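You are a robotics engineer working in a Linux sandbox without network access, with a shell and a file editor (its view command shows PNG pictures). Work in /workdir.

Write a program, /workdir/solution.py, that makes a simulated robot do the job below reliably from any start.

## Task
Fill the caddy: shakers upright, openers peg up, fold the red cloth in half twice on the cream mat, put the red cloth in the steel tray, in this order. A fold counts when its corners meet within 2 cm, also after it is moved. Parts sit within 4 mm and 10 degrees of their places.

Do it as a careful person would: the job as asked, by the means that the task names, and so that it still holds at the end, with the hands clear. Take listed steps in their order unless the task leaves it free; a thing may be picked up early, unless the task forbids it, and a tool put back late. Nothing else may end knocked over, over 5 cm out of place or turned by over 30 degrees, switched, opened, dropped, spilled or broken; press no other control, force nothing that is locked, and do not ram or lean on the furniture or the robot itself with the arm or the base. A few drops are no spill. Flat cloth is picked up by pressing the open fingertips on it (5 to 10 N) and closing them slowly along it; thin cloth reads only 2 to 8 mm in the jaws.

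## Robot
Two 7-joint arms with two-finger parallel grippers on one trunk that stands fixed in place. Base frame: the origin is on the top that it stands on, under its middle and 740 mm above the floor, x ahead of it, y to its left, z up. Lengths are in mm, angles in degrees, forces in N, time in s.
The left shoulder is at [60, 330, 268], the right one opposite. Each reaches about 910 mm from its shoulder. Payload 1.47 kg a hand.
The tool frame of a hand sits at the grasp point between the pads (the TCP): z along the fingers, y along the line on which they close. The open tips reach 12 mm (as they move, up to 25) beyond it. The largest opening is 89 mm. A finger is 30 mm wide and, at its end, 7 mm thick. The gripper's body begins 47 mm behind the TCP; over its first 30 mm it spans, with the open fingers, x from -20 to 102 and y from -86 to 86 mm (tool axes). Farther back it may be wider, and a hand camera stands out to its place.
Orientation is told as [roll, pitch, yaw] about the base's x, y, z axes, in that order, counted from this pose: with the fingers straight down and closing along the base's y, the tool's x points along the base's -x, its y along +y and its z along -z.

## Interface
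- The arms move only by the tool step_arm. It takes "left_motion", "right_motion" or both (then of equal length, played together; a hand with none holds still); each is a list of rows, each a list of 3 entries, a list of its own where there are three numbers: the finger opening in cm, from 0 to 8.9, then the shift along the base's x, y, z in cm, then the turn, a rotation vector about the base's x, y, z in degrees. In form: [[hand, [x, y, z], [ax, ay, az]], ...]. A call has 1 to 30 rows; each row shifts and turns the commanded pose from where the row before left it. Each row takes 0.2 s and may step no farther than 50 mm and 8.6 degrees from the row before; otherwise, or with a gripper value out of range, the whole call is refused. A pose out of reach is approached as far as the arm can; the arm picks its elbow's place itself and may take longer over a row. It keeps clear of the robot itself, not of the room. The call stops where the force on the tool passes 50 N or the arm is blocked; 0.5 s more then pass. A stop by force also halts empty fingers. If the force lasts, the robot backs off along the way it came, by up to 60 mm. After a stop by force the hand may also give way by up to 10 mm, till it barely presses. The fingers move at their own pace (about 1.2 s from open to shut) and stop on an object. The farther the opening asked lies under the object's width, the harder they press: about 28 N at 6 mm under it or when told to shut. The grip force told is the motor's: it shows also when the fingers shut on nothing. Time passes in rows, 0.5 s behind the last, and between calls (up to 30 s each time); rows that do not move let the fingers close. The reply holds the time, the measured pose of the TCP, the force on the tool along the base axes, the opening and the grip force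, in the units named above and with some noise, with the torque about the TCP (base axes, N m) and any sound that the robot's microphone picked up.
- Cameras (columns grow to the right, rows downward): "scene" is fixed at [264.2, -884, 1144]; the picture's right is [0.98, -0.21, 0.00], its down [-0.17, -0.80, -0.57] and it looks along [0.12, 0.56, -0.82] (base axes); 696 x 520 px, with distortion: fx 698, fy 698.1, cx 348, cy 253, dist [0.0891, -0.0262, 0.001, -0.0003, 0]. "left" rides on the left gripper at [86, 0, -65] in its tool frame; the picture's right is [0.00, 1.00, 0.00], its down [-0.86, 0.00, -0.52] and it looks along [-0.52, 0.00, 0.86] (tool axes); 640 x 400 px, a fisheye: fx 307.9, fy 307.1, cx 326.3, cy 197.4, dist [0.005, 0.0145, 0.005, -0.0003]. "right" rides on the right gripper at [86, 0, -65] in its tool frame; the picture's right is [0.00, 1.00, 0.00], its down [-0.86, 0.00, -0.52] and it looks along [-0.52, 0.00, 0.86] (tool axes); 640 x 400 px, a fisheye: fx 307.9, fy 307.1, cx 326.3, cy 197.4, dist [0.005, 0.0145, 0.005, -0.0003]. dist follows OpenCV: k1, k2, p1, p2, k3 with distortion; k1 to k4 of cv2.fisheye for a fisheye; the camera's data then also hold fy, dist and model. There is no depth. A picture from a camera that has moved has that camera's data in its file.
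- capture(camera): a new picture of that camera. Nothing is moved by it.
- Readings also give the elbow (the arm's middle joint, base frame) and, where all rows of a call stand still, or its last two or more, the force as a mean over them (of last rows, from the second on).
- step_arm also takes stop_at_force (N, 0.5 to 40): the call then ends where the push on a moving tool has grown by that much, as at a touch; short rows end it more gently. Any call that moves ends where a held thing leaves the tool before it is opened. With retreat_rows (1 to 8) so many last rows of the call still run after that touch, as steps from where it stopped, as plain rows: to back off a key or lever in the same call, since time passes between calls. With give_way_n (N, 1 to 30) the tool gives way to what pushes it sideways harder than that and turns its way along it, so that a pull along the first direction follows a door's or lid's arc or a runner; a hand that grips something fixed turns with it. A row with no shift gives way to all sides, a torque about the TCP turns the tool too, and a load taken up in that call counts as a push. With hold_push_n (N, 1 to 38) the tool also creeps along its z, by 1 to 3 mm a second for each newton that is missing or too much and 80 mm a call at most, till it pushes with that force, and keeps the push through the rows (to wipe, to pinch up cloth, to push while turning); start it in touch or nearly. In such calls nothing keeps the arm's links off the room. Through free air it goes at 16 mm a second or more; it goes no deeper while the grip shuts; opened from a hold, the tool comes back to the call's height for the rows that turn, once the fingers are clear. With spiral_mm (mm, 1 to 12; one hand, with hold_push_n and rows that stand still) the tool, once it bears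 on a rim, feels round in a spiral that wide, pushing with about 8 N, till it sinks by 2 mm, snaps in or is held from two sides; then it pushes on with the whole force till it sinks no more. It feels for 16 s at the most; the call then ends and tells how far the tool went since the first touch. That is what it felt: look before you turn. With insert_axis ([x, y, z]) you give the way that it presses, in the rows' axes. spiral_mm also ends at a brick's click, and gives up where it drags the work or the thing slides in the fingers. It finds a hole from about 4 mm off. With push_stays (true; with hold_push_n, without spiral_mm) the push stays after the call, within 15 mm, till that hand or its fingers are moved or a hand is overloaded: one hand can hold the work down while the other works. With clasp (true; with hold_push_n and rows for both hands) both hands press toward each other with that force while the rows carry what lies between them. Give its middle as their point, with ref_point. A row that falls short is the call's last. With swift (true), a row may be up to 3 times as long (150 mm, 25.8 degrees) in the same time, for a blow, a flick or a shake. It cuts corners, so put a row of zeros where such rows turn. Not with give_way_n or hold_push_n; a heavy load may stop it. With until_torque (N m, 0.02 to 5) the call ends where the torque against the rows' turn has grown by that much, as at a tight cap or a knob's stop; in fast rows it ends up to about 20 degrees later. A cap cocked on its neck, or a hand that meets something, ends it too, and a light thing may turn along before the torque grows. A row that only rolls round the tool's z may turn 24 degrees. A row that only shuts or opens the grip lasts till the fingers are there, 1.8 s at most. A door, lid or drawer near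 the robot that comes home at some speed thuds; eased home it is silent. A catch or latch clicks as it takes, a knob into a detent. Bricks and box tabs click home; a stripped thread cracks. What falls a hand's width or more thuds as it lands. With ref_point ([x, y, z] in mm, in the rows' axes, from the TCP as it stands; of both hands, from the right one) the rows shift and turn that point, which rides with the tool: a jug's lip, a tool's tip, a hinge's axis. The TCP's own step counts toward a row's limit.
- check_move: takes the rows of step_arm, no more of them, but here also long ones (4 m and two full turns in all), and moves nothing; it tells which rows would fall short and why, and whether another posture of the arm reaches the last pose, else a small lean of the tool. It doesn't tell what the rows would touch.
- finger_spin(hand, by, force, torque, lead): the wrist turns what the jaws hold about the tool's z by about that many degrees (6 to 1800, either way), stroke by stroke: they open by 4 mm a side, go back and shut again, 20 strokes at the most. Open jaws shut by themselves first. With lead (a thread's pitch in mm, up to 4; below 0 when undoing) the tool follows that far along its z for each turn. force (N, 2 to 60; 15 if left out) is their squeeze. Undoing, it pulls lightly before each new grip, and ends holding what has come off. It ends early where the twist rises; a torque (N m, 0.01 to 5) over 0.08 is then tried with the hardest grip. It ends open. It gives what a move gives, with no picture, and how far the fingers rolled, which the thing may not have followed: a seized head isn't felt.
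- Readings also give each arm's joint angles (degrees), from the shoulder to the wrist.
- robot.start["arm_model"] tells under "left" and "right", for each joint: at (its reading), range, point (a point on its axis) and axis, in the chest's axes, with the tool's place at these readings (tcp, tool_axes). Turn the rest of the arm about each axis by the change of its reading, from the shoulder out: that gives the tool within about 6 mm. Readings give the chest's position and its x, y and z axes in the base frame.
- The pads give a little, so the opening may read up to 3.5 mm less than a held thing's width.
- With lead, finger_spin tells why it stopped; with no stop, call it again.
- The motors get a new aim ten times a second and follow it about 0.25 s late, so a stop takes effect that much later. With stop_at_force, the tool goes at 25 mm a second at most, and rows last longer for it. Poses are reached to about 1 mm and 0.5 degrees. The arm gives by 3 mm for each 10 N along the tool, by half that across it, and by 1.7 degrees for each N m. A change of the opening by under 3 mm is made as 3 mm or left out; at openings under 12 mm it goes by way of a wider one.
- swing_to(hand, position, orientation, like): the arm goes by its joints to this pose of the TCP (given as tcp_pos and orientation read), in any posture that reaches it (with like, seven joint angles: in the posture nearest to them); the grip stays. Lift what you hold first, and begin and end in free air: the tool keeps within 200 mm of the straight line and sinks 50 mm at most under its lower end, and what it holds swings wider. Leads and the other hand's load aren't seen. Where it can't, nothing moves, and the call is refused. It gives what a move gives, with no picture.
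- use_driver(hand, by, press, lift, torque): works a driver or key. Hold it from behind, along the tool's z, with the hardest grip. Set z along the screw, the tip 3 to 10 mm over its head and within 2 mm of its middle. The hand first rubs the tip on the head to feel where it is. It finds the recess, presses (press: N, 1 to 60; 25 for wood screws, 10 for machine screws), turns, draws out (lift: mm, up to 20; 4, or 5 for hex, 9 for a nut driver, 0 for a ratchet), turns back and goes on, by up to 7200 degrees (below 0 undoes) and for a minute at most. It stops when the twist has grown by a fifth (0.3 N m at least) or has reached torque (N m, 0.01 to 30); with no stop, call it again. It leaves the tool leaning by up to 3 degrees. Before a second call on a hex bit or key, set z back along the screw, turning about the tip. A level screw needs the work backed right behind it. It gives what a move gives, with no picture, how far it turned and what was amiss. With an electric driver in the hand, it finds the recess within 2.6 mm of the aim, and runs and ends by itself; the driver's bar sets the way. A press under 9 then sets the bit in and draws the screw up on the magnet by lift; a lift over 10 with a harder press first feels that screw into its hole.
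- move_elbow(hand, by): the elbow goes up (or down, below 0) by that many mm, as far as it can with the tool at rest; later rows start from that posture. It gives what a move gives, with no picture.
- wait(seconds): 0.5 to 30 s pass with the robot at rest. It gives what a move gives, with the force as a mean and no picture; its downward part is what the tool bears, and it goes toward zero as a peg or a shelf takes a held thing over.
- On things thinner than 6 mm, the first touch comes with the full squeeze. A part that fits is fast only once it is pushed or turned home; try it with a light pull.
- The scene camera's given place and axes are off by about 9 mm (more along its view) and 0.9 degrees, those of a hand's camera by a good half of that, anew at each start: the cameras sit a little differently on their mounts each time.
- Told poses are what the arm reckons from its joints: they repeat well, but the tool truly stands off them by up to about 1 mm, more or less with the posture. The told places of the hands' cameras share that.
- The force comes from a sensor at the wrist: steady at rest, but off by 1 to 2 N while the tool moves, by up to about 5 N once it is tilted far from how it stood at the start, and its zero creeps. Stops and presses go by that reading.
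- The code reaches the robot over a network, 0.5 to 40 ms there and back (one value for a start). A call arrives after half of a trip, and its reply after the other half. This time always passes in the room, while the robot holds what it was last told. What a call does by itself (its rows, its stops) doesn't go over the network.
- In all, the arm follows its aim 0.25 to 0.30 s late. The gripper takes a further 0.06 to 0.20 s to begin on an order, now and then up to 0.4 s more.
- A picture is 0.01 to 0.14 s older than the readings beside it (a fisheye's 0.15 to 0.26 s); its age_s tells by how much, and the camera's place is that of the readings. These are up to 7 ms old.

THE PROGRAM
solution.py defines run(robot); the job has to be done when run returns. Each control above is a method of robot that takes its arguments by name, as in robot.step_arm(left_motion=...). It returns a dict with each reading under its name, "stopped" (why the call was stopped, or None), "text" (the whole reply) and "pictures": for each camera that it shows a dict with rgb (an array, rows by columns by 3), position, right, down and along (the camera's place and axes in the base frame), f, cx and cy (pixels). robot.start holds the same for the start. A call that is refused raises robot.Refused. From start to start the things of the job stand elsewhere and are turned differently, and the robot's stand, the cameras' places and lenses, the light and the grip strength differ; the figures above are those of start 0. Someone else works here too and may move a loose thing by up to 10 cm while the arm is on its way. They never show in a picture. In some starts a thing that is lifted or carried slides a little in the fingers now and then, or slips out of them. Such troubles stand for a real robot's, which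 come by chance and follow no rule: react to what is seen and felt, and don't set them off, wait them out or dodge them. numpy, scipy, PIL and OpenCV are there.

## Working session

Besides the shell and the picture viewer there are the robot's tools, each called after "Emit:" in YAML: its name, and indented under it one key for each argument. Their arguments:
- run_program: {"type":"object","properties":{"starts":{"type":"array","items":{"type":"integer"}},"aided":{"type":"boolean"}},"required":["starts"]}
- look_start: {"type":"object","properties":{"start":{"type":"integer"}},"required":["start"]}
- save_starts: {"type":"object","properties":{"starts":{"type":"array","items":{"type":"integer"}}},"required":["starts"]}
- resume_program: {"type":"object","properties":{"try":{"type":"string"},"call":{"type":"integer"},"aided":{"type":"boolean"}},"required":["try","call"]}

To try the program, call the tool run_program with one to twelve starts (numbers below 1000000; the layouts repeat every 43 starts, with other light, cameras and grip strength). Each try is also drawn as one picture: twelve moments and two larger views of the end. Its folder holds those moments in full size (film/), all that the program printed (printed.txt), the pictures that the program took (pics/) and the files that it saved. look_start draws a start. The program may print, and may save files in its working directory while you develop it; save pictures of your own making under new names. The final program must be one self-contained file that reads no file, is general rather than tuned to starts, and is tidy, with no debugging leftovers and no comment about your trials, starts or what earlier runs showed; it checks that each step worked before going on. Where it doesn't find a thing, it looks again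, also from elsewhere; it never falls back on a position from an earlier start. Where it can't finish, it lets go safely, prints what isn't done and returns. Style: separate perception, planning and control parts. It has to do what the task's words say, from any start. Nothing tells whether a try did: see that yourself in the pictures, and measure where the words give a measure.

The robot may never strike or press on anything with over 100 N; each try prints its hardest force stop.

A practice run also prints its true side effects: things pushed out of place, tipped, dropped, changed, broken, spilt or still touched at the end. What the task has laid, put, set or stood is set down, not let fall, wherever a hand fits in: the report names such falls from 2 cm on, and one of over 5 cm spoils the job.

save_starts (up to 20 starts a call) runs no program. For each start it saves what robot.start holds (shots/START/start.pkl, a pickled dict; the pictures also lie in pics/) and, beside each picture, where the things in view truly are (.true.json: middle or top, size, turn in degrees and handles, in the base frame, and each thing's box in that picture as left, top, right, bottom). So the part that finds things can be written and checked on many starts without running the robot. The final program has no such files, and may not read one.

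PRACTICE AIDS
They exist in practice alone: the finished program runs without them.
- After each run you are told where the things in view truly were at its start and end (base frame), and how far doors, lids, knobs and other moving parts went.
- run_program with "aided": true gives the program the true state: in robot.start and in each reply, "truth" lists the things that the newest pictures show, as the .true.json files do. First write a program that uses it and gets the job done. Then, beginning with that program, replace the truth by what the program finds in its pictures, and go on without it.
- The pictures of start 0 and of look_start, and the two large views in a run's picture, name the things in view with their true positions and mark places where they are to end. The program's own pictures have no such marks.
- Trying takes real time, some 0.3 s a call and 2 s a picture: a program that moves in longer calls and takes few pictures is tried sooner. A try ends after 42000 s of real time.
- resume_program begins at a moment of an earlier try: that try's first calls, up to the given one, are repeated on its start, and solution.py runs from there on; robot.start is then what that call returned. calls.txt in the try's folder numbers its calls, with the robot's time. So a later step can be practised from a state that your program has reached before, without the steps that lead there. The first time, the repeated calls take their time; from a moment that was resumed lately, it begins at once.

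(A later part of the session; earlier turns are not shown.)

```bash
cd /workdir; cut -c1-170 runs/034_start37/out.txt | sed -n 150,400p | grep -v swing_to | grep -v "step_arm.* r p.*w[0-9.]* g0" | head -90; ls runs/034_start37/pics | tr '\n' ' '; cat src/50_scout.py
```

```text
#127 [280.4] step_arm1  r p[240.7, -180.2, 30.9] o[0.2, -24.7, 174.9] F[-0.3, -0.4, 0.5] w17.9 g23.3 j[28, -3, 2, 159, 19, 47, 19] (5s)
#128 [285.4] step_arm20  r p[363.4, -283.7, 95.0] o[-0.5, 65.0, 112.1] F[-0.5, -0.1, -0.3] w17.9 g23.1 j[3, 11, 44, 149, -63, 82, 162] (18s)
#129 capture right
  caddy [ 305.9 -356.    32. ] -7.5 share 0.93 shift [-0.8  0.9  0. ]
#130 [287.4] step_arm6  r p[341.2, -342.3, 94.7] o[0.6, 64.8, 113.0] F[-0.3, 0.2, -0.2] w17.9 g23.1 j[-1, 0, 42, 160, -65, 72, 160] (6s)
#131 [288.1] step_arm1  r p[342.0, -342.6, 94.8] o[-0.3, 65.1, 112.2] F[-0.4, -0.2, -0.2] w17.9 g23.1 j[-1, 0, 42, 160, -65, 73, 161] (3s)
#132 [292.1] step_arm17 {'stop_at_force': 4.0} r p[341.5, -343.1, 56.4] o[-0.3, 65.1, 112.2] F[0.0, 0.2, 0.8] w17.9 g22.7 j[0, 13, 39, 157, -72, 77, 170] (13s) STOP stopp
  inserted 3 [-0.1 -0.4 -0.7]
#133 [292.9] step_arm1  r p[341.5, -343.2, 57.3] o[-0.2, 65.1, 112.2] F[-0.3, 0.0, -0.3] w17.9 g23.2 j[0, 13, 39, 158, -72, 76, 170] (3s)
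#139 capture right
  seen mint shaker [ 316.9 -178.4   14.5] (array([ 318.3, -178.5,   14.5]), 0.0)
#141 capture right
  again 0.67 [3.1 2.6 0. ]
#143 [311.3] step_arm1  r p[283.2, -211.8, 32.0] o[8.2, -14.9, 38.2] F[0.3, 0.1, 0.2] w28.8 g26.7 j[55, -23, -54, 181, -29, 7, 172] (6s)
#144 [312.6] step_arm3 {'stop_at_force': 4.0} r p[283.2, -211.9, 32.0] o[8.2, -14.9, 38.2] F[0.1, -0.2, 0.6] w28.8 g27.7 j[55, -23, -54, 181, -29, 6, 172] (4s) STOP stopp
#145 [313.3] step_arm1  r p[282.8, -211.7, 32.7] o[8.2, -14.8, 38.2] F[0.3, -0.1, 0.0] w28.8 g27.2 j[55, -24, -53, 181, -29, 7, 172] (3s)
Looking again, because there is no clear way for the mint shaker.
#153 capture right
#156 capture right
#160 capture right
#163 capture right
  check 0.67 [0, 1, 3, 4] 1
#166 capture right
  seen mint shaker [ 315.5 -177.5   14.5] (array([ 316.7, -175.8,   14.5]), 1.0)
#168 capture right
  again 0.65 [3.  2.6 0. ]
#170 [355.4] step_arm1  r p[282.2, -209.8, 32.4] o[8.5, -15.0, 39.1] F[0.5, -0.2, -0.1] w28.8 g27.6 j[56, -24, -53, 181, -26, 7, 169] (5s)
#171 [356.7] step_arm3 {'stop_at_force': 4.0} r p[282.4, -209.6, 32.3] o[8.5, -15.1, 39.1] F[0.1, -0.1, 1.0] w28.8 g26.9 j[56, -24, -53, 181, -26, 7, 169] (4s) STOP stopp
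#172 [357.4] step_arm1  r p[282.3, -209.6, 33.3] o[8.5, -15.0, 39.1] F[0.3, -0.1, 0.0] w28.8 g27.5 j[55, -24, -53, 181, -26, 7, 170] (3s)
Looking again, because there is no clear way for the mint shaker.
#180 capture right
#183 capture right
#187 capture right
#190 capture right
  check 0.57 [0, 1, 3, 4] 1
#193 capture right
  seen mint shaker [ 318.5 -177.2   14.5] (array([ 318.3, -177. ,   14.5]), 2.0)
#195 capture right
  again 0.65 [1.5 1.3 0. ]
#197 [403.0] step_arm1  r p[284.5, -211.0, 49.1] o[8.3, -14.7, 39.6] F[-0.3, -1.7, 7.6] w23.2 g16.5 j[36, -27, -13, 181, 25, 15, 139] (7s)
#198 [403.8] step_arm1  r p[284.2, -210.8, 49.1] o[8.3, -14.7, 39.6] F[1.1, -0.8, 4.0] w23.2 g16.1 j[36, -27, -13, 181, 25, 15, 139] (3s)
Looking again, because the right hand fell short of its goal.
#204 capture right
#207 capture right
#211 capture right
#214 capture right
  check 0.59 [0, 1, 3, 4] 1
#217 capture right
  seen mint shaker [ 316.9 -175.9   14.5] (array([ 317.1, -177.7,   14.5]), 0.0)
#219 capture right
  again 0.66 [13.8 11.6  0. ]
Looking again, because the mint shaker has moved.
#225 capture right
#228 capture right
#232 capture right
#235 capture right
  check 0.63 [0, 1, 3, 4] 1
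#238 capture right
  seen mint shaker [ 318.5 -174.7   14.5] (array([ 318.7, -176.5,   14.5]), 0.0)
#240 capture right
  again 0.66 [1.5 1.3 0. ]
#242 [480.6] step_arm1  r p[283.6, -209.8, 32.4] o[8.4, -14.9, 37.7] F[0.4, -0.3, -0.1] w28.8 g27.3 j[55, -23, -51, 181, -25, 6, 170] (6s)
#243 [481.8] step_arm3 {'stop_at_force': 4.0} r p[283.5, -209.7, 32.4] o[8.4, -14.9, 37.7] F[0.3, -0.2, 0.4] w28.8 g27.6 j[55, -23, -51, 181, -25, 6, 170] (4s) STOP stopp
#244 [482.5] step_arm1  r p[283.4, -209.6, 33.2] o[8.4, -14.8, 37.8] F[0.4, -0.1, -0.3] w28.8 g27.2 j[54, -23, -51, 181, -25, 7, 170] (3s)
Looking again, because there is no clear way for the mint shaker.
#252 capture right
#255 capture right
#259 capture right
#262 capture right
  check 0.61 [0, 1, 3, 4] 1
#265 capture right
  seen mint shaker [ 319.4 -178.4   14.5] (array([ 320.4, -179.7,   14.5]), -1.0)
#267 capture right
  again 0.65 [6.2 5.  0. ]
#269 [525.3] step_arm1  r p[284.2, -212.4, 32.4] o[8.5, -14.9, 36.7] F[0.5, -0.4, 0.3] w28.3 g27.5 j[54, -23, -52, 181, -27, 6, 172] (5s)
#270 [526.5] step_arm3 {'stop_at_force': 4.0} r p[284.2, -212.3, 32.4] o[8.5, -14.9, 36.7] F[0.1, -0.2, 0.4] w28.3 g27.6 j[54, -23, -52, 181, -26, 6, 172] (4s) STOP stopp
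#271 [527.2] step_arm1  r p[284.7, -212.3, 33.4] o[8.4, -14.8, 36.7] F[0.3, -0.2, -0.4] w28.3 g26.9 j[54, -24, -52, 181, -27, 7, 172] (3s)
Looking again, because there is no clear way for the mint shaker.
#279 capture right
#282 capture right
#286 capture right
#289 capture right
  check 0.42 [0, 1, 3, 4] 1
#292 capture right
  seen mint shaker [ 319.4 -178.4   14.5] (array([ 321.2, -178.2,   14.5]), 0.0)
#294 capture right
  again 0.66 [3.1 2.6 0. ]
Looking again, because the right hand fell short of its goal.
#303 capture right
#306 capture right
000_left.json 000_left.png 000_right.json 000_right.png 000_scene.json 000_scene.png 008_right.json 008_right.png 013_right.json 013_right.png 016_right.json 016_right.png 018_right.json 018_right.png 022_right.json 022_right.png 025_right.json 025_right.png 027_right.json 027_right.png 032_right.json 032_right.png 044_right.json 044_right.png 046_right.json 046_right.png 060_right.json 060_right.png 065_right.json 065_right.png 070_right.json 070_right.png 076_right.json 076_right.png 081_right.json 081_right.png 083_right.json 083_right.png 088_right.json 088_right.png 098_right.json 098_right.png 101_right.json 101_right.png 105_right.json 105_right.png 109_right.json 109_right.png 113_right.json 113_right.png 115_right.json 115_right.png 120_right.json 120_right.png 131_right.json 131_right.png 133_right.json 133_right.png 138_right.json 138_right.png 150_right.json 150_right.png 152_right.json 152_right.png 156_right.json 156_right.png 168_right.json 168_right.png 170_right.json 170_right.png 183_right.json 183_right.png 186_right.json 186_right.png 190_right.json 190_right.png 194_right.json 194_right.png 197_right.json 197_right.png 199_right.json 199_right.png 212_right.json 212_right.png 215_right.json 215_right.png 220_right.json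 220_right.png 223_right.json 223_right.png 226_right.json 226_right.png 229_right.json 229_right.png 238_right.json 238_right.png 241_right.json 241_right.png 246_right.json 246_right.png 249_right.json 249_right.png 252_right.json 252_right.png 254_right.json 254_right.png 261_right.json 261_right.png 264_right.json 264_right.png 268_right.json 268_right.png 271_right.json 271_right.png 275_right.json 275_right.png 277_right.json 277_right.png 289_right.json 289_right.png 293_right.json 293_right.png 297_right.json 297_right.png 300_right.json 300_right.png 303_right.json 303_right.png 305_right.json 305_right.png 318_right.json 318_right.png 321_right.json 321_right.png 325_right.json 325_right.png 329_right.json 329_right.png 332_right.json 332_right.png 334_right.json 334_right.png 343_right.json 343_right.png 346_right.json 346_right.png 351_right.json 351_right.png 354_right.json 354_right.png 357_right.json 357_right.png 359_right.json 359_right.png 372_right.json 372_right.png 375_right.json 375_right.png 379_right.json 379_right.png 382_right.json 382_right.png 385_right.json 385_right.png 387_right.json 387_right.png 398_right.json 398_right.png 401_right.json 401_right.png 405_right.json 405_right.png 408_right.json 408_right.png 412_right.json 412_right.png 414_right.json 414_right.png 424_right.json 424_right.png 427_right.json 427_right.png 431_right.json 431_right.png 434_right.json 434_right.png 438_right.json 438_right.png 440_right.json 440_right.png 449_right.json 449_right.png 452_right.json 452_right.png 456_right.json 456_right.png 459_right.json 459_right.png 463_right.json 463_right.png 465_right.json 465_right.png 473_right.json 473_right.png 479_right.json 479_right.png 485_right.json 485_right.png 488_right.json 488_right.png 495_right.json 495_right.png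 502_right.json 502_right.png 508_right.json 508_right.png 510_right.json 510_right.png 512_right.json 512_right.png 514_right.json 514_right.png 516_right.json 516_right.png 520_right.json 520_right.png 528_right.json 528_right.png 531_right.json 531_right.png 536_right.json 536_right.png 541_right.json 541_right.png 543_right.json 543_right.png 545_right.json 545_right.png 550_right.json 550_right.png 553_right.json 553_right.png 555_right.json 555_right.png 

# ---------------------------------------------------------------- control: looking

PARK = Pose(np.array([260.0, 330.0, 340.0]), 300.0)          # of the left hand
# The place of the right hand's camera and the hand's yaw for the first views of the table.
OVERVIEWS = (((350.0, -250.0, 420.0), 180.0), ((300.0, -250.0, 400.0), 90.0))
# What it looks at when these do not show everything.
SEARCH_TARGETS = ((450, -330, 0), (200, -230, 0), (300, -480, 0), (420, -30, 0), (200, 50, 0), (550, -180, 0))


class Scout:
    """Looks with the right hand's camera and keeps `room` up to date."""

    def __init__(self, rig):
        self.rig = rig
        self.arm = rig.arms["right"]
        self.room = Room()
        self.mount = np.zeros(6)
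        self.table = None

    def shoot(self):
        return self.rig.robot.capture(camera="right")["pictures"]["right"]

    def look(self):
        return Picture(self.shoot(), self.mount, self.table)

    def look_at(self, target, distance, yaws=range(0, 360, 15), aims=(0, 15)):
        """A picture of the target from the best pose that the hand can get to."""
        rig = self.rig
        (left,) = arm_balls(rig.arms["left"], [rig.pose("left")], rig.joints("left")[None], WIDEST)
        room = replace(self.room, other_arm=left[left[:, 3] > 10] + (0, 0, 0, 10))
        for pose, posture in plan_looks(self.arm, room, target, distance, yaws, aims)[:12]:
            if plan_travel(self.arm, room, rig.pose("right"), rig.joints("right"), pose, rig.opening["right"]) is not None:
                rig.travel("right", room, pose, posture)
                return self.look()
        raise Failure("there is no place to look from")

    def park_left(self):
        start = self.rig.pose("left")
        raised = start.at_height(max(start.point[2], PARK.point[2]))
        self.rig.move({"left": [raised, replace(raised, point=PARK.point, yaw=raised.yaw + 60)]})
        self.rig.swing("left", PARK, self.rig.arms["left"].postures([PARK])[0][0])

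    def unwind(self):
        """Turns the right hand away from the end of its wrist's range."""
        start = self.rig.pose("right")
        turn = self.arm.sense * np.clip(self.rig.joints("right")[6], -80, 80)
        self.rig.move({"right": [replace(start, yaw=start.yaw + turn)]})

    def overviews(self):
        shots = []
        for place, yaw in OVERVIEWS:
            pose = Pose(np.zeros(3), yaw, CAMERA_LEAN).carrying(CAMERA, np.array(place))
            (posture,), _ = self.arm.postures([pose])
            self.rig.travel("right", self.room, self.arm.wound(pose, posture), posture)
            shots.append(self.shoot())
        return shots

    def search(self, pictures, find, what, first_targets=()):
        """What find(pictures) gives, with pictures from elsewhere added until it gives something."""
        for target in (*first_targets, *SEARCH_TARGETS):
            if (found := find(pictures)) is not None:
                return found
            try:
                pictures.append(self.look_at(np.array(target, float), 380.0))
            except Failure as failure:
                print(f"A look was left out: {failure}")
        if (found := find(pictures)) is None:
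            raise Failure(f"{what} was not found")
        return found

    def survey(self):
        """Finds the mat, calibrates the camera on the cloth and measures the surroundings; gives the pictures."""
        self.park_left()
        self.unwind()
        shots = self.overviews()
        self.table = table_colour(shots)
        pictures = [Picture(shot, self.mount, self.table) for shot in shots]
        self.find_surroundings(pictures)
        middle = self.room.mat.middle
        azimuth = bearing(middle - self.arm.shoulder)
        for distance, turn in ((240.0, 60), (380.0, 150), (240.0, 240)):
            pictures.append(self.look_at(middle, distance, yaws=azimuth + turn + np.array([0, -15, 15, -30, 30])))
        self.mount = calibrate_mount([picture.shot for picture in pictures[-3:]], shots, self.table, middle)
        pictures = [Picture(picture.shot, self.mount, self.table) for picture in pictures]
        self.find_surroundings(pictures)
        return pictures

    def find_surroundings(self, pictures):
        room = self.room
        room.mat = self.search(pictures, lambda seen: find_mat(seen, room.mat), "the mat")
        room.wall = find_wall(pictures, room.mat)
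        room.tray = self.search(pictures, lambda seen: find_tray(seen, room.tray), "the tray")

    def find_parts(self, pictures):
        """Finds the caddy and the parts that are not in it yet."""
        room = self.room
        room.caddy = self.search(pictures, lambda seen: find_caddy(seen, room.filled), "the caddy")
        wanted = [kind for hole, (kind, _, _) in enumerate(HOLES) if hole not in room.filled]
        loose = []
        for kind in dict.fromkeys(wanted):
            def enough(seen):
                parts = find_parts(seen, kind, room.floor)
                return parts[:wanted.count(kind)] if len(parts) >= wanted.count(kind) else None

            loose += self.search(pictures, enough, f"the {kind.name}")
        room.loose = tuple(loose)

    def check_caddy(self):
        """Looks into the caddy, and closer where a part seems missing; notes which holes are filled and gives the pictures."""
        room = self.room
        pictures = [self.look_at(room.caddy.middle, 290.0, yaws=room.caddy.angle + np.arange(0, 360, 30))]
        fitted, share = fit_caddy(pictures, room.caddy, room.filled)
        guesses = [fitted] if share > 0.6 else [room.caddy, fitted, find_caddy(pictures, room.filled) or fitted]
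        room.caddy = max(guesses, key=lambda caddy: len(filled_holes(pictures, caddy)))
        for hole in room.filled:
            if hole not in filled_holes(pictures, room.caddy):
                pictures.append(self.look_at(seated(room.caddy, hole).middle, 260.0, aims=(0,)))
        room.filled = filled_holes(pictures, room.caddy)
        print("  check", round(share, 2), sorted(room.filled), len(pictures))
        return pictures

    def check_tray(self):
        """Looks at the tray again, which may have the cloth in it."""
        room = self.room
        pictures = [self.look_at(level(room.tray.middle, 0), 360.0)]
        room.tray = self.search(pictures, lambda seen: find_tray(seen, room.tray, ["cloth"]), "the tray")
        print("  tray", room.tray.middle.round(1), round(room.tray.angle, 1))

    def find_parts_anew(self):
        """Looks for the caddy and the parts again, first where the hand is."""
        pictures = []
        try:
            pictures.append(self.look_at(level(self.rig.pose("right").point, 0), 300.0))
        except Failure as failure:
            print(f"A look was left out: {failure}")
        pictures += [Picture(shot, self.mount, self.table) for shot in self.overviews()]
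        self.room.caddy = self.search(pictures, lambda seen: find_caddy(seen, self.room.filled), "the caddy")
        self.find_parts(pictures + self.check_caddy())
```

View /workdir/runs/034_start37/film.png

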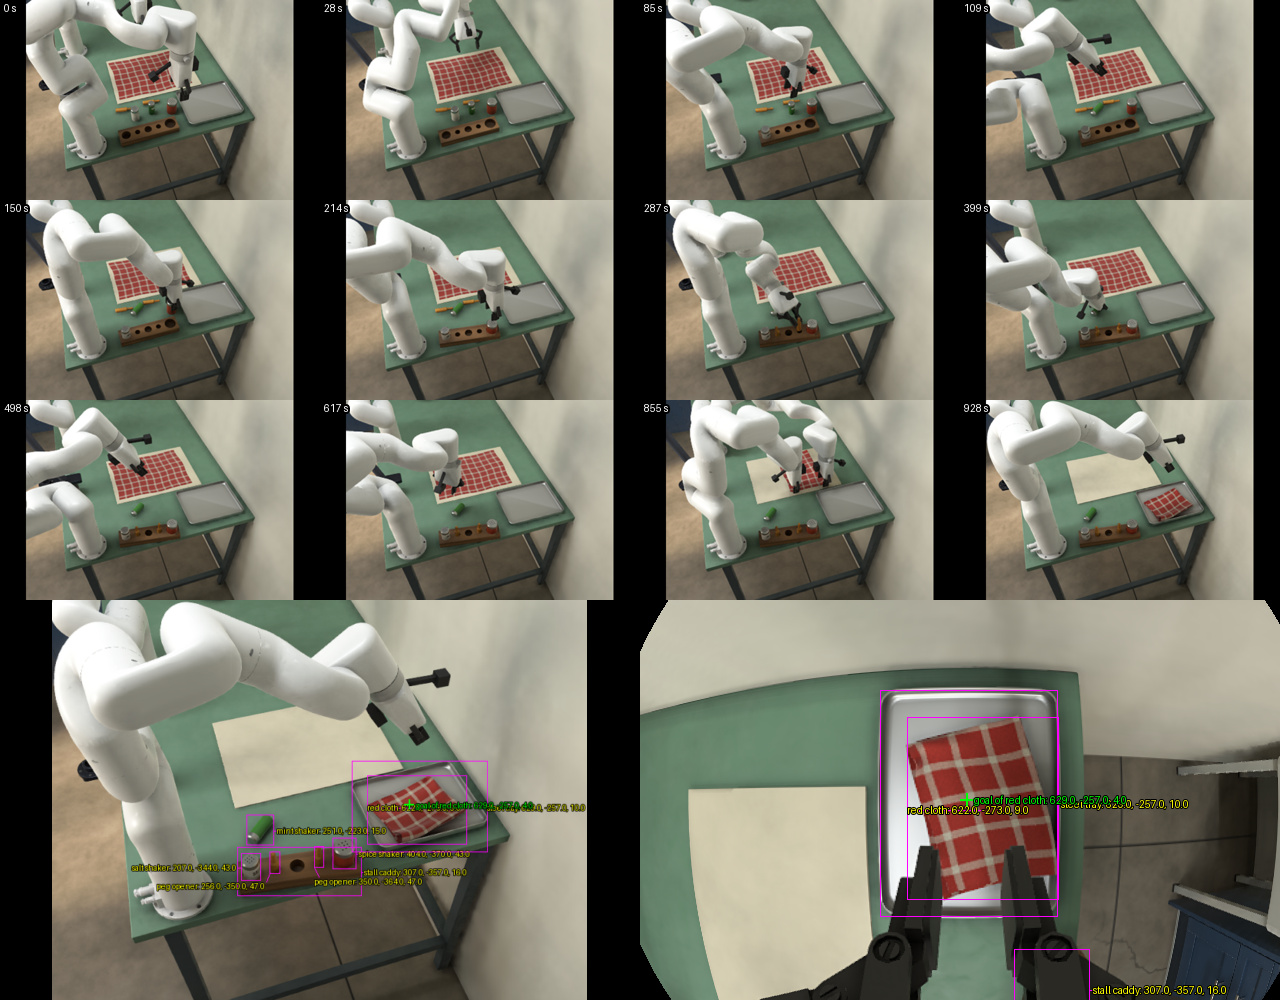

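```bash
cd /workdir; cat src/30_arm.py src/40_rig.py
```

```text
# ---------------------------------------------------------------- planning: the arm and the room

CAMERA = np.array([86.0, 0.0, -65.0])       # in the tool frame
CAMERA_AXES = np.array([[0.0, 1, 0], [-0.86, 0, -0.52], [-0.52, 0, 0.86]]).T   # right, down, along
CAMERA_LEAN = 31.0                          # the tilt at which the camera looks straight down
WRIST = np.array([0.0, 0.0, -247.0])
FINGER_HALF_WIDTH = 15.0
WIDEST = 89.0                               # opening of the fingers
BASE_RADIUS = 66.0
MAST_RADIUS = 50.0                          # the robot's post, at the base's origin


def tip_reach(opening):
    """How far the fingertips reach beyond the TCP."""
    return 25.0 - 13.0 * (opening / WIDEST) ** 2.4


def hand_balls(opening):
    """Balls (x, y, z, radius) in the tool frame that cover the hand and the wrist."""
    tip, half = tip_reach(opening), opening / 2
    balls = [(0, 0, z, 48) for z in (-150, -200, -247)] + [(58, 0, -105, 14)]
    for side in (-1, 1):
        balls += [(x, side * (half + 4), tip - back, 4) for x in (-11, 0, 11) for back in (4, 14, 24)]
        balls += [(x, side * (half + 8), tip - back, 9) for x in (-7, 7) for back in (35, 48)]
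        balls += [(x, side * (half + 21), tip - 66, 13) for x in (-5, 5)]
        balls += [(0, side * (half + 24), -66, 20), (0, side * 20, -68, 27), (0, side * 20, -110, 34),
                  (-45, side * 10, -98, 24), (86, side * 10, -74, 22)]
    return np.array(balls, float)


def part_balls(part):
    """Balls (x, y, z, radius) that stand for a part."""
    rims = [part.circle(along, part.kind.radius - 4, 8) for along in np.linspace(4, part.kind.length - 4, 4)]
    return np.c_[np.concatenate(rims), np.full(32, 4.0)]


class Arm:
    """The kinematics of one arm. Joint angles may come in batches, one posture a row."""

    def __init__(self, start, side):
        model, chest = start["arm_model"][side], np.array(start["chest position"])
        self.zero = np.array(model["at"])
        self.limits = np.array(model["range"])
        self.points = np.array(model["point"]) + chest
        self.axes = unit(np.array(model["axis"]))
        self.tcp = np.array(model["tcp"]) + chest
        self.tool = np.array(model["tool_axes"]).T
        self.shoulder = self.points[0]
        self.sense = np.sign(self.axes[0, 2])

    def frames(self, joints):
        """The joints' points and axes, the TCP and the tool's axes."""
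        turn, shift = np.tile(np.eye(3), (len(joints), 1, 1)), np.zeros((len(joints), 3))
        points, axes = [], []
        for point, axis, angle in zip(self.points, self.axes, np.radians(joints - self.zero).T):
            points.append(turn @ point + shift)
            axes.append(turn @ axis)
            turn = turn @ Rotation.from_rotvec(angle[:, None] * axis).as_matrix()
            shift = points[-1] - turn @ point
        return np.stack(points, 1), np.stack(axes, 1), turn @ self.tcp + shift, turn @ self.tool

    def _solve(self, joints, poses, free, rounds):
        """The least change of the free joints that reaches the poses, and whether it does."""
        goals, goal_axes = np.array([p.point for p in poses]), np.array([p.axes for p in poses])
        for _ in range(rounds):
            points, axes, tcp, tool = self.frames(joints)
            slopes = np.concatenate([np.cross(axes, tcp[:, None] - points) / 1000, axes], axis=2) * free[:, None]
            turn = Rotation.from_matrix(goal_axes @ tool.transpose(0, 2, 1)).as_rotvec()
            error = np.concatenate([(goals - tcp) / 1000, turn], axis=1)
            pull = np.linalg.solve(slopes.transpose(0, 2, 1) @ slopes + 1e-5 * np.eye(6), error[..., None])
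            step = np.degrees(slopes @ pull)[..., 0]
            joints = joints + step * np.minimum(1, 20 / (abs(step).max(axis=1, keepdims=True) + 1e-9))
        return joints, np.linalg.norm(error, axis=1) < 2e-3

    def slack(self, joints):
        """How far the postures are from the nearest joint limit."""
        return np.minimum(joints - self.limits[:, 0], self.limits[:, 1] - joints).min(axis=-1)

    def azimuth(self, pose):
        return bearing(pose.to_base(WRIST) - self.shoulder)

    def wound(self, pose, joints):
        """The pose with its yaw counted in whole turns as the wrist stands in that posture."""
        expected = self.azimuth(pose) + 180 - self.sense * joints[6]
        return replace(pose, yaw=expected + wrap(pose.yaw - expected))

    def postures(self, poses, swing=0.0):
        """The elbow-up postures for the poses and their slack, which is -1 out of reach.
        `swing` is the angle of the third joint, which leans the elbow aside."""
        seeds = np.array([[self.sense * self.azimuth(p) - swing, -15, swing, 135, 0, 60,
                           self.sense * wrap(180 + self.azimuth(p) - p.yaw)] for p in poses])
        joints, reached = self._solve(seeds, poses, np.array([1.0, 1, 0, 1, 1, 1, 1]), 30)
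        joints[:, 6] = wrap(joints[:, 6])
        return joints, np.where(reached, self.slack(joints), -1.0)

    def leaning(self, pose, lean):
        """The posture for a pose in which the upper arm leans to its left by about that angle, or None."""
        (joints,), _ = self.postures([pose])
        turn = np.degrees(np.arctan(lean / (joints[1] or 1.0)))
        joints[:3] += self.sense * turn, np.copysign(np.hypot(joints[1], lean), joints[1]) - joints[1], -self.sense * turn
        (joints,), (reached,) = self._solve(joints[None], [pose], np.array([1.0, 0, 1, 1, 1, 1, 1]), 12)
        joints[6] = wrap(joints[6])
        return joints if reached else None

    def follow(self, joints, poses):
        """The postures that the arm takes along closely spaced poses, as far as it gets."""
        path = []
        for pose in poses:
            (joints,), (reached,) = self._solve(joints[None], [pose], np.ones(7), 4)
            if not reached or self.slack(joints) < 2:
                break
            path.append(joints)

    def arc(self, start, goal, inward=0.0, step=40.0):
        """Closely spaced poses from start to goal on which the wrist goes round the shoulder,
        halfway drawn `inward` by so much."""
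        spokes = [level(pose.to_base(WRIST) - self.shoulder, 0) for pose in (start, goal)]
        radii, angles = np.linalg.norm(spokes, axis=1), [bearing(spoke) for spoke in spokes]

        def at(share):
            pose = start.towards(goal, share)
            spoke = heading(np.interp(share, (0, 1), angles)) * (np.interp(share, (0, 1), radii) - inward * np.sin(np.pi * share))
            return pose.carrying(WRIST, self.shoulder + spoke).at_height(pose.point[2])

        length = np.linalg.norm(np.diff([at(share).point for share in np.linspace(0, 1, 9)], axis=0), axis=1).sum()
        return [at(share) for share in np.linspace(0, 1, 1 + row_count(start, goal, length / step))[1:]]

    def link_balls(self, joints):
        """Balls along the upper arm and the forearm, for each posture."""
        points = self.frames(joints)[0]
        chain = [points[:, a] + share * (points[:, b] - points[:, a])
                 for a, b in ((1, 2), (3, 5)) for share in (0.0, 0.25, 0.5, 0.75, 1.0)]
        radii = np.tile([62.0, 55, 50, 50, 55, 55, 50, 45, 45, 48], (len(joints), 1))
        return np.dstack([np.stack(chain, 1), radii])


def row_count(start, goal, least=1.0, turn=8.0):
    """How many rows the turn from start to goal takes, or `least` if that is more."""
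    angle = np.hypot(goal.tilt - start.tilt, abs(goal.yaw - start.yaw) + abs(goal.roll - start.roll))
    return int(np.ceil(max(least, angle / turn, 1.0)))


def straight(start, goal, step=40.0):
    count = row_count(start, goal, np.linalg.norm(goal.point - start.point) / step)
    return [start.towards(goal, k / count) for k in range(1, count + 1)]


def outside(*excesses):
    """The distance from a solid, given how far points lie beyond each of its pairs of faces."""
    excesses = np.array(np.broadcast_arrays(*excesses))
    return np.linalg.norm(np.maximum(excesses, 0), axis=0) + np.minimum(excesses.max(axis=0), 0)


@dataclass
class Room:
    """What is known of the table. `filled` holds the numbers of the caddy's filled holes;
    with an `allowance` the things count as that much smaller; `other_arm` holds balls that cover it."""
    mat: Placed = None
    wall: Placed = None
    tray: Placed = None
    caddy: Placed = None
    loose: tuple = ()
    filled: frozenset = frozenset()
    allowance: float = 0.0
    other_arm: tuple = ()

    @property
    def seated(self):
        return [seated(self.caddy, hole) for hole in self.filled]

    def without(self, part):
        return replace(self, loose=tuple(other for other in self.loose if other is not part))

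    def floor(self, points):
        """The height on which a part would rest at the points."""
        boxes = ((self.mat, MAT_SIZE, MAT_TOP), (self.tray, TRAY_SIZE, TRAY_FLOOR), (self.caddy, CADDY_SIZE, CADDY_TOP))
        return np.max([top * (abs(box.local(points)) < np.array(size) / 2).all(axis=-1)
                       for box, size, top in boxes], axis=0)

    def inland(self, point):
        """How far at least a point is from the table's edge, going by what stands on the table."""
        corners = np.concatenate([self.mat.corners(MAT_SIZE), self.tray.corners(TRAY_SIZE),
                                  self.caddy.corners(CADDY_SIZE)])
        return cv2.pointPolygonTest(cv2.convexHull(corners[:, :2].astype(np.float32)), point[:2].tolist(), True)

    def bare(self, part):
        """Whether a part would rest on the bare table there, with room round it."""
        balls = part_balls(part)
        off_mat = (abs(self.mat.local(balls[:, :3])) > np.array(MAT_SIZE) / 2 + 8).any(axis=1).all()
        return off_mat and self.inland(part.middle) > 25 and self.gaps(balls * (1, 1, 0, 1) + (0, 0, 10, 0), steep=10.0) > 20

    def gaps(self, balls, steep=1.0):
        """The least distance of each set of balls from the things in the room. Heights over the
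        table, the mat and the caddy count `steep` times, for the fingers may come close to these."""
        points, radii = balls[..., :3], balls[..., 3] - self.allowance

        def over(top):
            return (points[..., 2] - radii - top) * steep + radii

        gaps = [over(0.0), np.hypot(points[..., 0], points[..., 1]) - MAST_RADIUS]
        if self.wall is not None:
            gaps.append(-self.wall.local(points)[..., 0] - 20)
        for box, size, height in ((self.mat, MAT_SIZE, over(MAT_TOP)), (self.caddy, CADDY_SIZE, over(CADDY_TOP)),
                                  (self.tray, TRAY_SIZE, points[..., 2] - TRAY_RIM)):
            if box is not None:
                beyond = abs(box.local(points)) - np.array(size) / 2
                gaps.append(outside(beyond[..., 0], beyond[..., 1], height))
        for part in (*self.loose, *self.seated):
            along = (points - part.middle) @ part.axis
            aside = np.linalg.norm(points - part.middle - along[..., None] * part.axis, axis=-1)
            gaps.append(outside(abs(along) - part.kind.length / 2, aside - part.kind.radius))
        gaps += [np.linalg.norm(points - ball[:3], axis=-1) - ball[3] for ball in self.other_arm]
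        return (np.min(gaps, axis=0) - radii).min(axis=-1)


def placed_balls(poses, balls):
    """Balls of the tool frame in the base frame, one set a pose."""
    return np.array([np.c_[pose.to_base(balls[:, :3]), balls[:, 3]] for pose in poses])


def arm_balls(arm, poses, joints, opening):
    """Balls that cover the hand and the arm, one set a pose."""
    return np.concatenate([placed_balls(poses, hand_balls(opening)), arm.link_balls(joints) + (0, 0, 0, 8)], axis=1)


def clearances(arm, room, poses, joints, opening):
    """For each pose: how clear the hand and the arm are of the room and of the robot itself."""
    hand, links = placed_balls(poses, hand_balls(opening)), arm.link_balls(joints)
    spoke = hand[..., :3] - arm.shoulder
    base = outside(np.hypot(spoke[..., 0], spoke[..., 1]) - BASE_RADIUS, spoke[..., 2]) - hand[..., 3]
    upper = links[:, None, :5] - hand[:, :, None] * (1, 1, 1, -1)
    own = np.minimum(base.min(axis=1), (np.linalg.norm(upper[..., :3], axis=-1) - upper[..., 3]).min(axis=(1, 2)))
    return np.min([room.gaps(hand, steep=6.0), room.gaps(links[:, 2:]), own], axis=0)


# ---------------------------------------------------------------- control: the arms

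class Rig:
    """The two arms. A path is a list of poses; `paths` holds one of equal length for each hand."""

    def __init__(self, robot):
        self.robot = robot
        self.state = robot.start
        self.arms = {side: Arm(robot.start, side) for side in SIDES}
        self.opening = {side: min(self.width(side), WIDEST) for side in SIDES}

    def joints(self, side):
        return np.array(self.state[f"{side}_joint angles"], float)

    def width(self, side):
        return self.state[f"{side}_width"]

    def pose(self, side):
        roll, tilt, yaw = self.state[f"{side}_orientation"]
        pose = Pose(np.array(self.state[f"{side}_tcp_pos"], float), yaw, tilt, roll)
        return self.arms[side].wound(pose, self.joints(side))

    def _call(self, control, **arguments):
        try:
            self.state = getattr(self.robot, control)(**arguments)
        except self.robot.Refused as refusal:
            raise Failure(f"a move was refused: {refusal}") from refusal
        return self.state["stopped"]

    def _row(self, side, start=None, goal=None):
        if start is None:
            return [self.opening[side] / 10, [0.0] * 3, [0.0] * 3]
        return [self.opening[side] / 10, ((goal.point - start.point) / 10).tolist(), start.turn_to(goal).tolist()]

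    def _rows(self, paths, step):
        rows, poses = {side: [] for side in paths}, {side: self.pose(side) for side in paths}
        for goals in zip(*paths.values()):
            goals = {side: replace(goal, yaw=poses[side].yaw + wrap(goal.yaw - poses[side].yaw))
                     for side, goal in zip(paths, goals)}
            count = max(row_count(poses[side], goal, np.linalg.norm(goal.point - poses[side].point) / step, 8.5)
                        for side, goal in goals.items())
            for side, goal in goals.items():
                between = [poses[side].towards(goal, k / count) for k in range(count + 1)]
                rows[side] += [self._row(side, *pair) for pair in zip(between, between[1:])]
            poses = goals
        return rows

    def _play(self, rows, **options):
        """Plays rows, 30 a call; tells why they were stopped, if they were."""
        for first in range(0, len(next(iter(rows.values()))), 30):
            motions = {f"{side}_motion": rows[side][first:first + 30] for side in rows}
            if stopped := self._call("step_arm", **motions, **options):
                return stopped
        return None

    def move(self, paths, opening=None, step=49.0, still=0):
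        """Moves through the free air and checks that the hands got there."""
        if opening is not None:
            self.opening.update(dict.fromkeys(paths, opening))
        rows = self._rows(paths, step)
        if stopped := self._play({side: rows[side] + [self._row(side)] * still for side in rows}):
            raise Failure(f"a move was stopped: {stopped}")
        for side, path in paths.items():
            pose = self.pose(side)
            if np.linalg.norm(pose.point - path[-1].point) > 12 or np.linalg.norm(pose.turn_to(path[-1])) > 5:
                raise Failure(f"the {side} hand fell short of its goal")

    def rise(self, side, height):
        pose = self.pose(side)
        if pose.point[2] < height - 5:
            self.move({side: [pose.at_height(height)]}, step=35.0)

    def feel(self, side, path, force, step=5.0):
        """Moves slowly until the hand meets something; tells whether it did."""
        return self._play(self._rows({side: path}, step), stop_at_force=force) is not None

    def nudge(self, shifts, count):
        """Shifts the hands from where they were last told to be, in so many rows."""
        rows = {side: [[self.opening[side] / 10, (shift / count / 10).tolist(), [0.0] * 3]] * count
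                for side, shift in shifts.items()}
        if stopped := self._play(rows):
            raise Failure(f"a move was stopped: {stopped}")

    def pinch(self, sweeps, force):
        """Presses the open fingertips down and shuts them slowly. A hand with a sweep's direction
        goes along it, so that the finger on that side stands still."""
        rows = {}
        for side, sweep in sweeps.items():
            opening = self.opening[side]
            openings = [opening] * 5 + [*np.linspace(opening, 13, 1 + int(np.ceil((opening - 13) / 4)))[1:], 0.0, 0.0]
            shifts = [*(-np.diff(openings[:-2], prepend=opening) / 2), 2.0, 2.0]
            # A row without any shift would last until the fingers are there.
            rows[side] = [[width / 10, ((sweep * shift + UP * 0.01 * (shift > 0)) / 10).tolist(), [0.0] * 3]
                          for width, shift in zip(openings, shifts)]
            self.opening[side] = 0.0
        if stopped := self._play(rows, hold_push_n=force):
            raise Failure(f"a pinch was stopped: {stopped}")
        self.nudge(dict.fromkeys(sweeps, UP * 0.3), 2)

    def press(self, sides, force):
        """Presses the fingertips down for a moment."""
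        self._play({side: [self._row(side)] * 6 for side in sides}, hold_push_n=force)

    def grip(self, sides, opening):
        self.opening.update(dict.fromkeys(sides, opening))
        self._play({side: [self._row(side)] for side in sides})

    def swing(self, side, pose, posture):
        if stopped := self._call("swing_to", hand=side, position=pose.point.tolist(), like=posture.tolist(),
                                 orientation=[float(wrap(angle)) for angle in (pose.roll, pose.tilt, pose.yaw)]):
            raise Failure(f"a move was stopped: {stopped}")

    def settle(self, side, posture):
        """Brings the arm into a posture while the tool stays where it is; in stages, if that is far."""
        pose, joints = self.pose(side), self.joints(side)
        if abs(joints - posture).max() > 10:
            for swing in np.linspace(joints[2], posture[2], 2 + int(abs(joints - posture)[:3].max() / 40))[1:-1]:
                (between,), (slack,) = self.arms[side].postures([pose], swing)
                if slack > 3:
                    self.swing(side, pose, between)
            self.swing(side, pose, posture)

    def travel(self, side, room, goal, posture, opening=None):
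        """Goes round everything in the room to a pose, and ends there in the given posture."""
        arm = self.arms[side]
        way = plan_travel(arm, room, self.pose(side), self.joints(side), goal, max(self.opening[side], opening or 0))
        if way is None:
            raise Failure(f"the {side} hand has no clear way")
        while len(arm.follow(self.joints(side), way)) < len(way) > 4:
            self.settle(side, arm.postures([self.pose(side)])[0][0])
            self.move({side: way[:4]})
            way = way[4:]
        self.move({side: way}, opening, still=1)
        self.settle(side, posture)
```

```bash
cd /workdir; cat tools/cp.py; cat tools/rob.py | head -60; cut -c1-200 runs/034_start37/out.txt | sed -n '/^#134 /,/^#147 /p'
```

```text
# caddy planner from the true places: cp.py STARTS  (a trailing +dx,dy shifts the openers)
import sys,time; sys.path.insert(0,'/workdir/tools')
from load import *
import load,p,types
KIND={'salt shaker':SALT,'mint shaker':MINT,'spice shaker':SPICE,'peg opener':OPENER}
def things(st):
    t=json.load(open(glob.glob(f'shots/{st}/**/*scene*.true.json',recursive=True)[0])); return t['things']
def room_of(st,flip=0):
    start,room,cloth,c=p.setup(st); loose=[]
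    for t in things(st):
        if t['name'] in KIND:
            k=KIND[t['name']]; m=np.array(t['centre'],float)
            if t['tilt']<45: loose.append(Part(k,level(m,0),UP))
            else:
                ax=heading(t['yaw']+90+180*flip); loose.append(Part(k,level(m,k.radius)-ax*k.length/2,ax))
    return start,replace(room,loose=tuple(loose),filled=frozenset())
def play(start,room):
    f=CaddyFiller.__new__(CaddyFiller); f.room=room; f.arm=Arm(start,'right'); out=[]
    for _ in range(9):
        if len(room.filled)==5: break
        t=time.time()
        try: hole,part,goal,tr=f.choose()
        except Failure as e: out.append('FAIL '+str(e)+str([q.middle[:2].round() for q in room.loose])); break
        room.loose=room.without(part).loose
        if goal.in_caddy: room.filled|={hole}
        else: room.loose+=(goal,)
        out.append(f"{hole if goal.in_caddy else 'shunt'}"+(f"r{tr.grip.roll:.0f}" if abs(tr.grip.roll)>.5 else '')+(f"({time.time()-t:.0f}s)" if time.time()-t>4 else ''))
    return ' '.join(out)
if __name__=='__main__':
  for st in sys.argv[1:]:
    if '=' in st: exec(st,load.G); continue
    for flip in (0,1):
        start,room=room_of(int(st),flip); print(st,flip,len(room.loose),play(start,room),flush=True)
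import sys,time; sys.path.insert(0,'/workdir/tools')
from load import *
import load,p
rng=np.random.default_rng(1)
for st in sys.argv[1:]:
    if '=' in st: exec(st,load.G); continue
    st=int(st); start,room,cloth,c=p.setup(st); arms={s:Arm(start,s) for s in SIDES}; t=time.time()
    strokes,mid=plan_first_fold(arms,room,cloth); t=time.time()-t
    if strokes is None: print(st,'NONE'); continue
    out=[]
    for dx,dy,da in ((0,0,0),(10,-10,-2),(-10,-10,2),(10,10,2),(-10,10,-2)):
        half=Cloth(Placed(Placed(mid,room.mat.angle).at(dx,dy),room.mat.angle-1+da).corners((191,283)))
        s2,cost=plan_second_fold(arms,room,half)
        out.append('--' if s2 is None else f"{cost:.1f}/{np.linalg.norm((s2['left'].start.to_base(UP*25)-s2['right'].start.to_base(UP*25)))+26:.0f}")
    print(st,room.mat.middle[:2].round(),round(room.mat.angle),'place',round(room.mat.local(mid)[0]+75.75),f'{t:.0f}s',*out,flush=True)
#134 [294.1] step_arm1  r p[341.5, -343.2, 57.3] o[-0.2, 65.1, 112.2] F[-0.4, 0.0, 0.0] w29.2 g0.0 j[0, 13, 39, 158, -72, 76, 170] (4s)
#135 [295.0] step_arm2  r p[332.4, -321.4, 67.9] o[-0.3, 65.1, 112.3] F[-0.4, -0.1, -0.1] w29.2 g0.1 j[2, 11, 42, 157, -66, 78, 169] (2s)
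#136 [296.3] step_arm3  r p[332.5, -321.8, 165.6] o[-0.2, 65.0, 112.3] F[0.1, -0.1, 0.3] w29.2 g0.0 j[5, -20, 42, 161, -49, 73, 142] (3s)
#137 [303.5] step_arm18  r p[281.4, -211.5, 165.0] o[8.4, -14.9, 38.1] F[0.2, -0.1, -0.1] w39.1 g0.0 j[10, -56, 9, 172, 25, 56, 144] (16s)
#138 [304.6] swing_to {'hand': 'right', 'position': [281.4, -211.5, 165.0], 'like': [-6.16, -60.03, 25.0, 170.8, 40.95, 63.46, 131.75], 'orientation': [8.4, -14.9, 38.1]} r p[281.5, -211.4, 164.8] o[8
#139 capture right
  seen mint shaker [ 316.9 -178.4   14.5] (array([ 318.3, -178.5,   14.5]), 0.0)
#140 [307.3] step_arm5  r p[282.8, -211.2, 57.8] o[8.2, -14.9, 37.7] F[0.3, 0.0, 0.1] w39.1 g0.1 j[48, -35, -47, 181, -32, 19, 176] (7s)
#141 capture right
  again 0.67 [3.1 2.6 0. ]
#142 [309.4] step_arm7 {'stop_at_force': 9.0} r p[283.2, -211.8, 32.0] o[8.2, -14.8, 38.2] F[0.2, -0.1, -0.1] w39.1 g0.1 j[55, -23, -54, 181, -29, 7, 172] (6s)
#143 [311.3] step_arm1  r p[283.2, -211.8, 32.0] o[8.2, -14.9, 38.2] F[0.3, 0.1, 0.2] w28.8 g26.7 j[55, -23, -54, 181, -29, 7, 172] (6s)
#144 [312.6] step_arm3 {'stop_at_force': 4.0} r p[283.2, -211.9, 32.0] o[8.2, -14.9, 38.2] F[0.1, -0.2, 0.6] w28.8 g27.7 j[55, -23, -54, 181, -29, 6, 172] (4s) STOP stopped in row 2 (right hand): the 
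#145 [313.3] step_arm1  r p[282.8, -211.7, 32.7] o[8.2, -14.8, 38.2] F[0.3, -0.1, 0.0] w28.8 g27.2 j[55, -24, -53, 181, -29, 7, 172] (3s)
#146 [314.5] step_arm1  r p[282.9, -211.7, 32.6] o[8.2, -14.8, 38.2] F[0.2, 0.0, 0.0] w37.5 g0.1 j[55, -24, -53, 181, -29, 7, 172] (3s)
#147 [315.6] step_arm2  r p[282.0, -218.7, 57.7] o[8.2, -14.9, 38.2] F[0.3, 0.1, -0.1] w37.5 g0.0 j[47, -37, -50, 181, -35, 21, 175] (3s)
```

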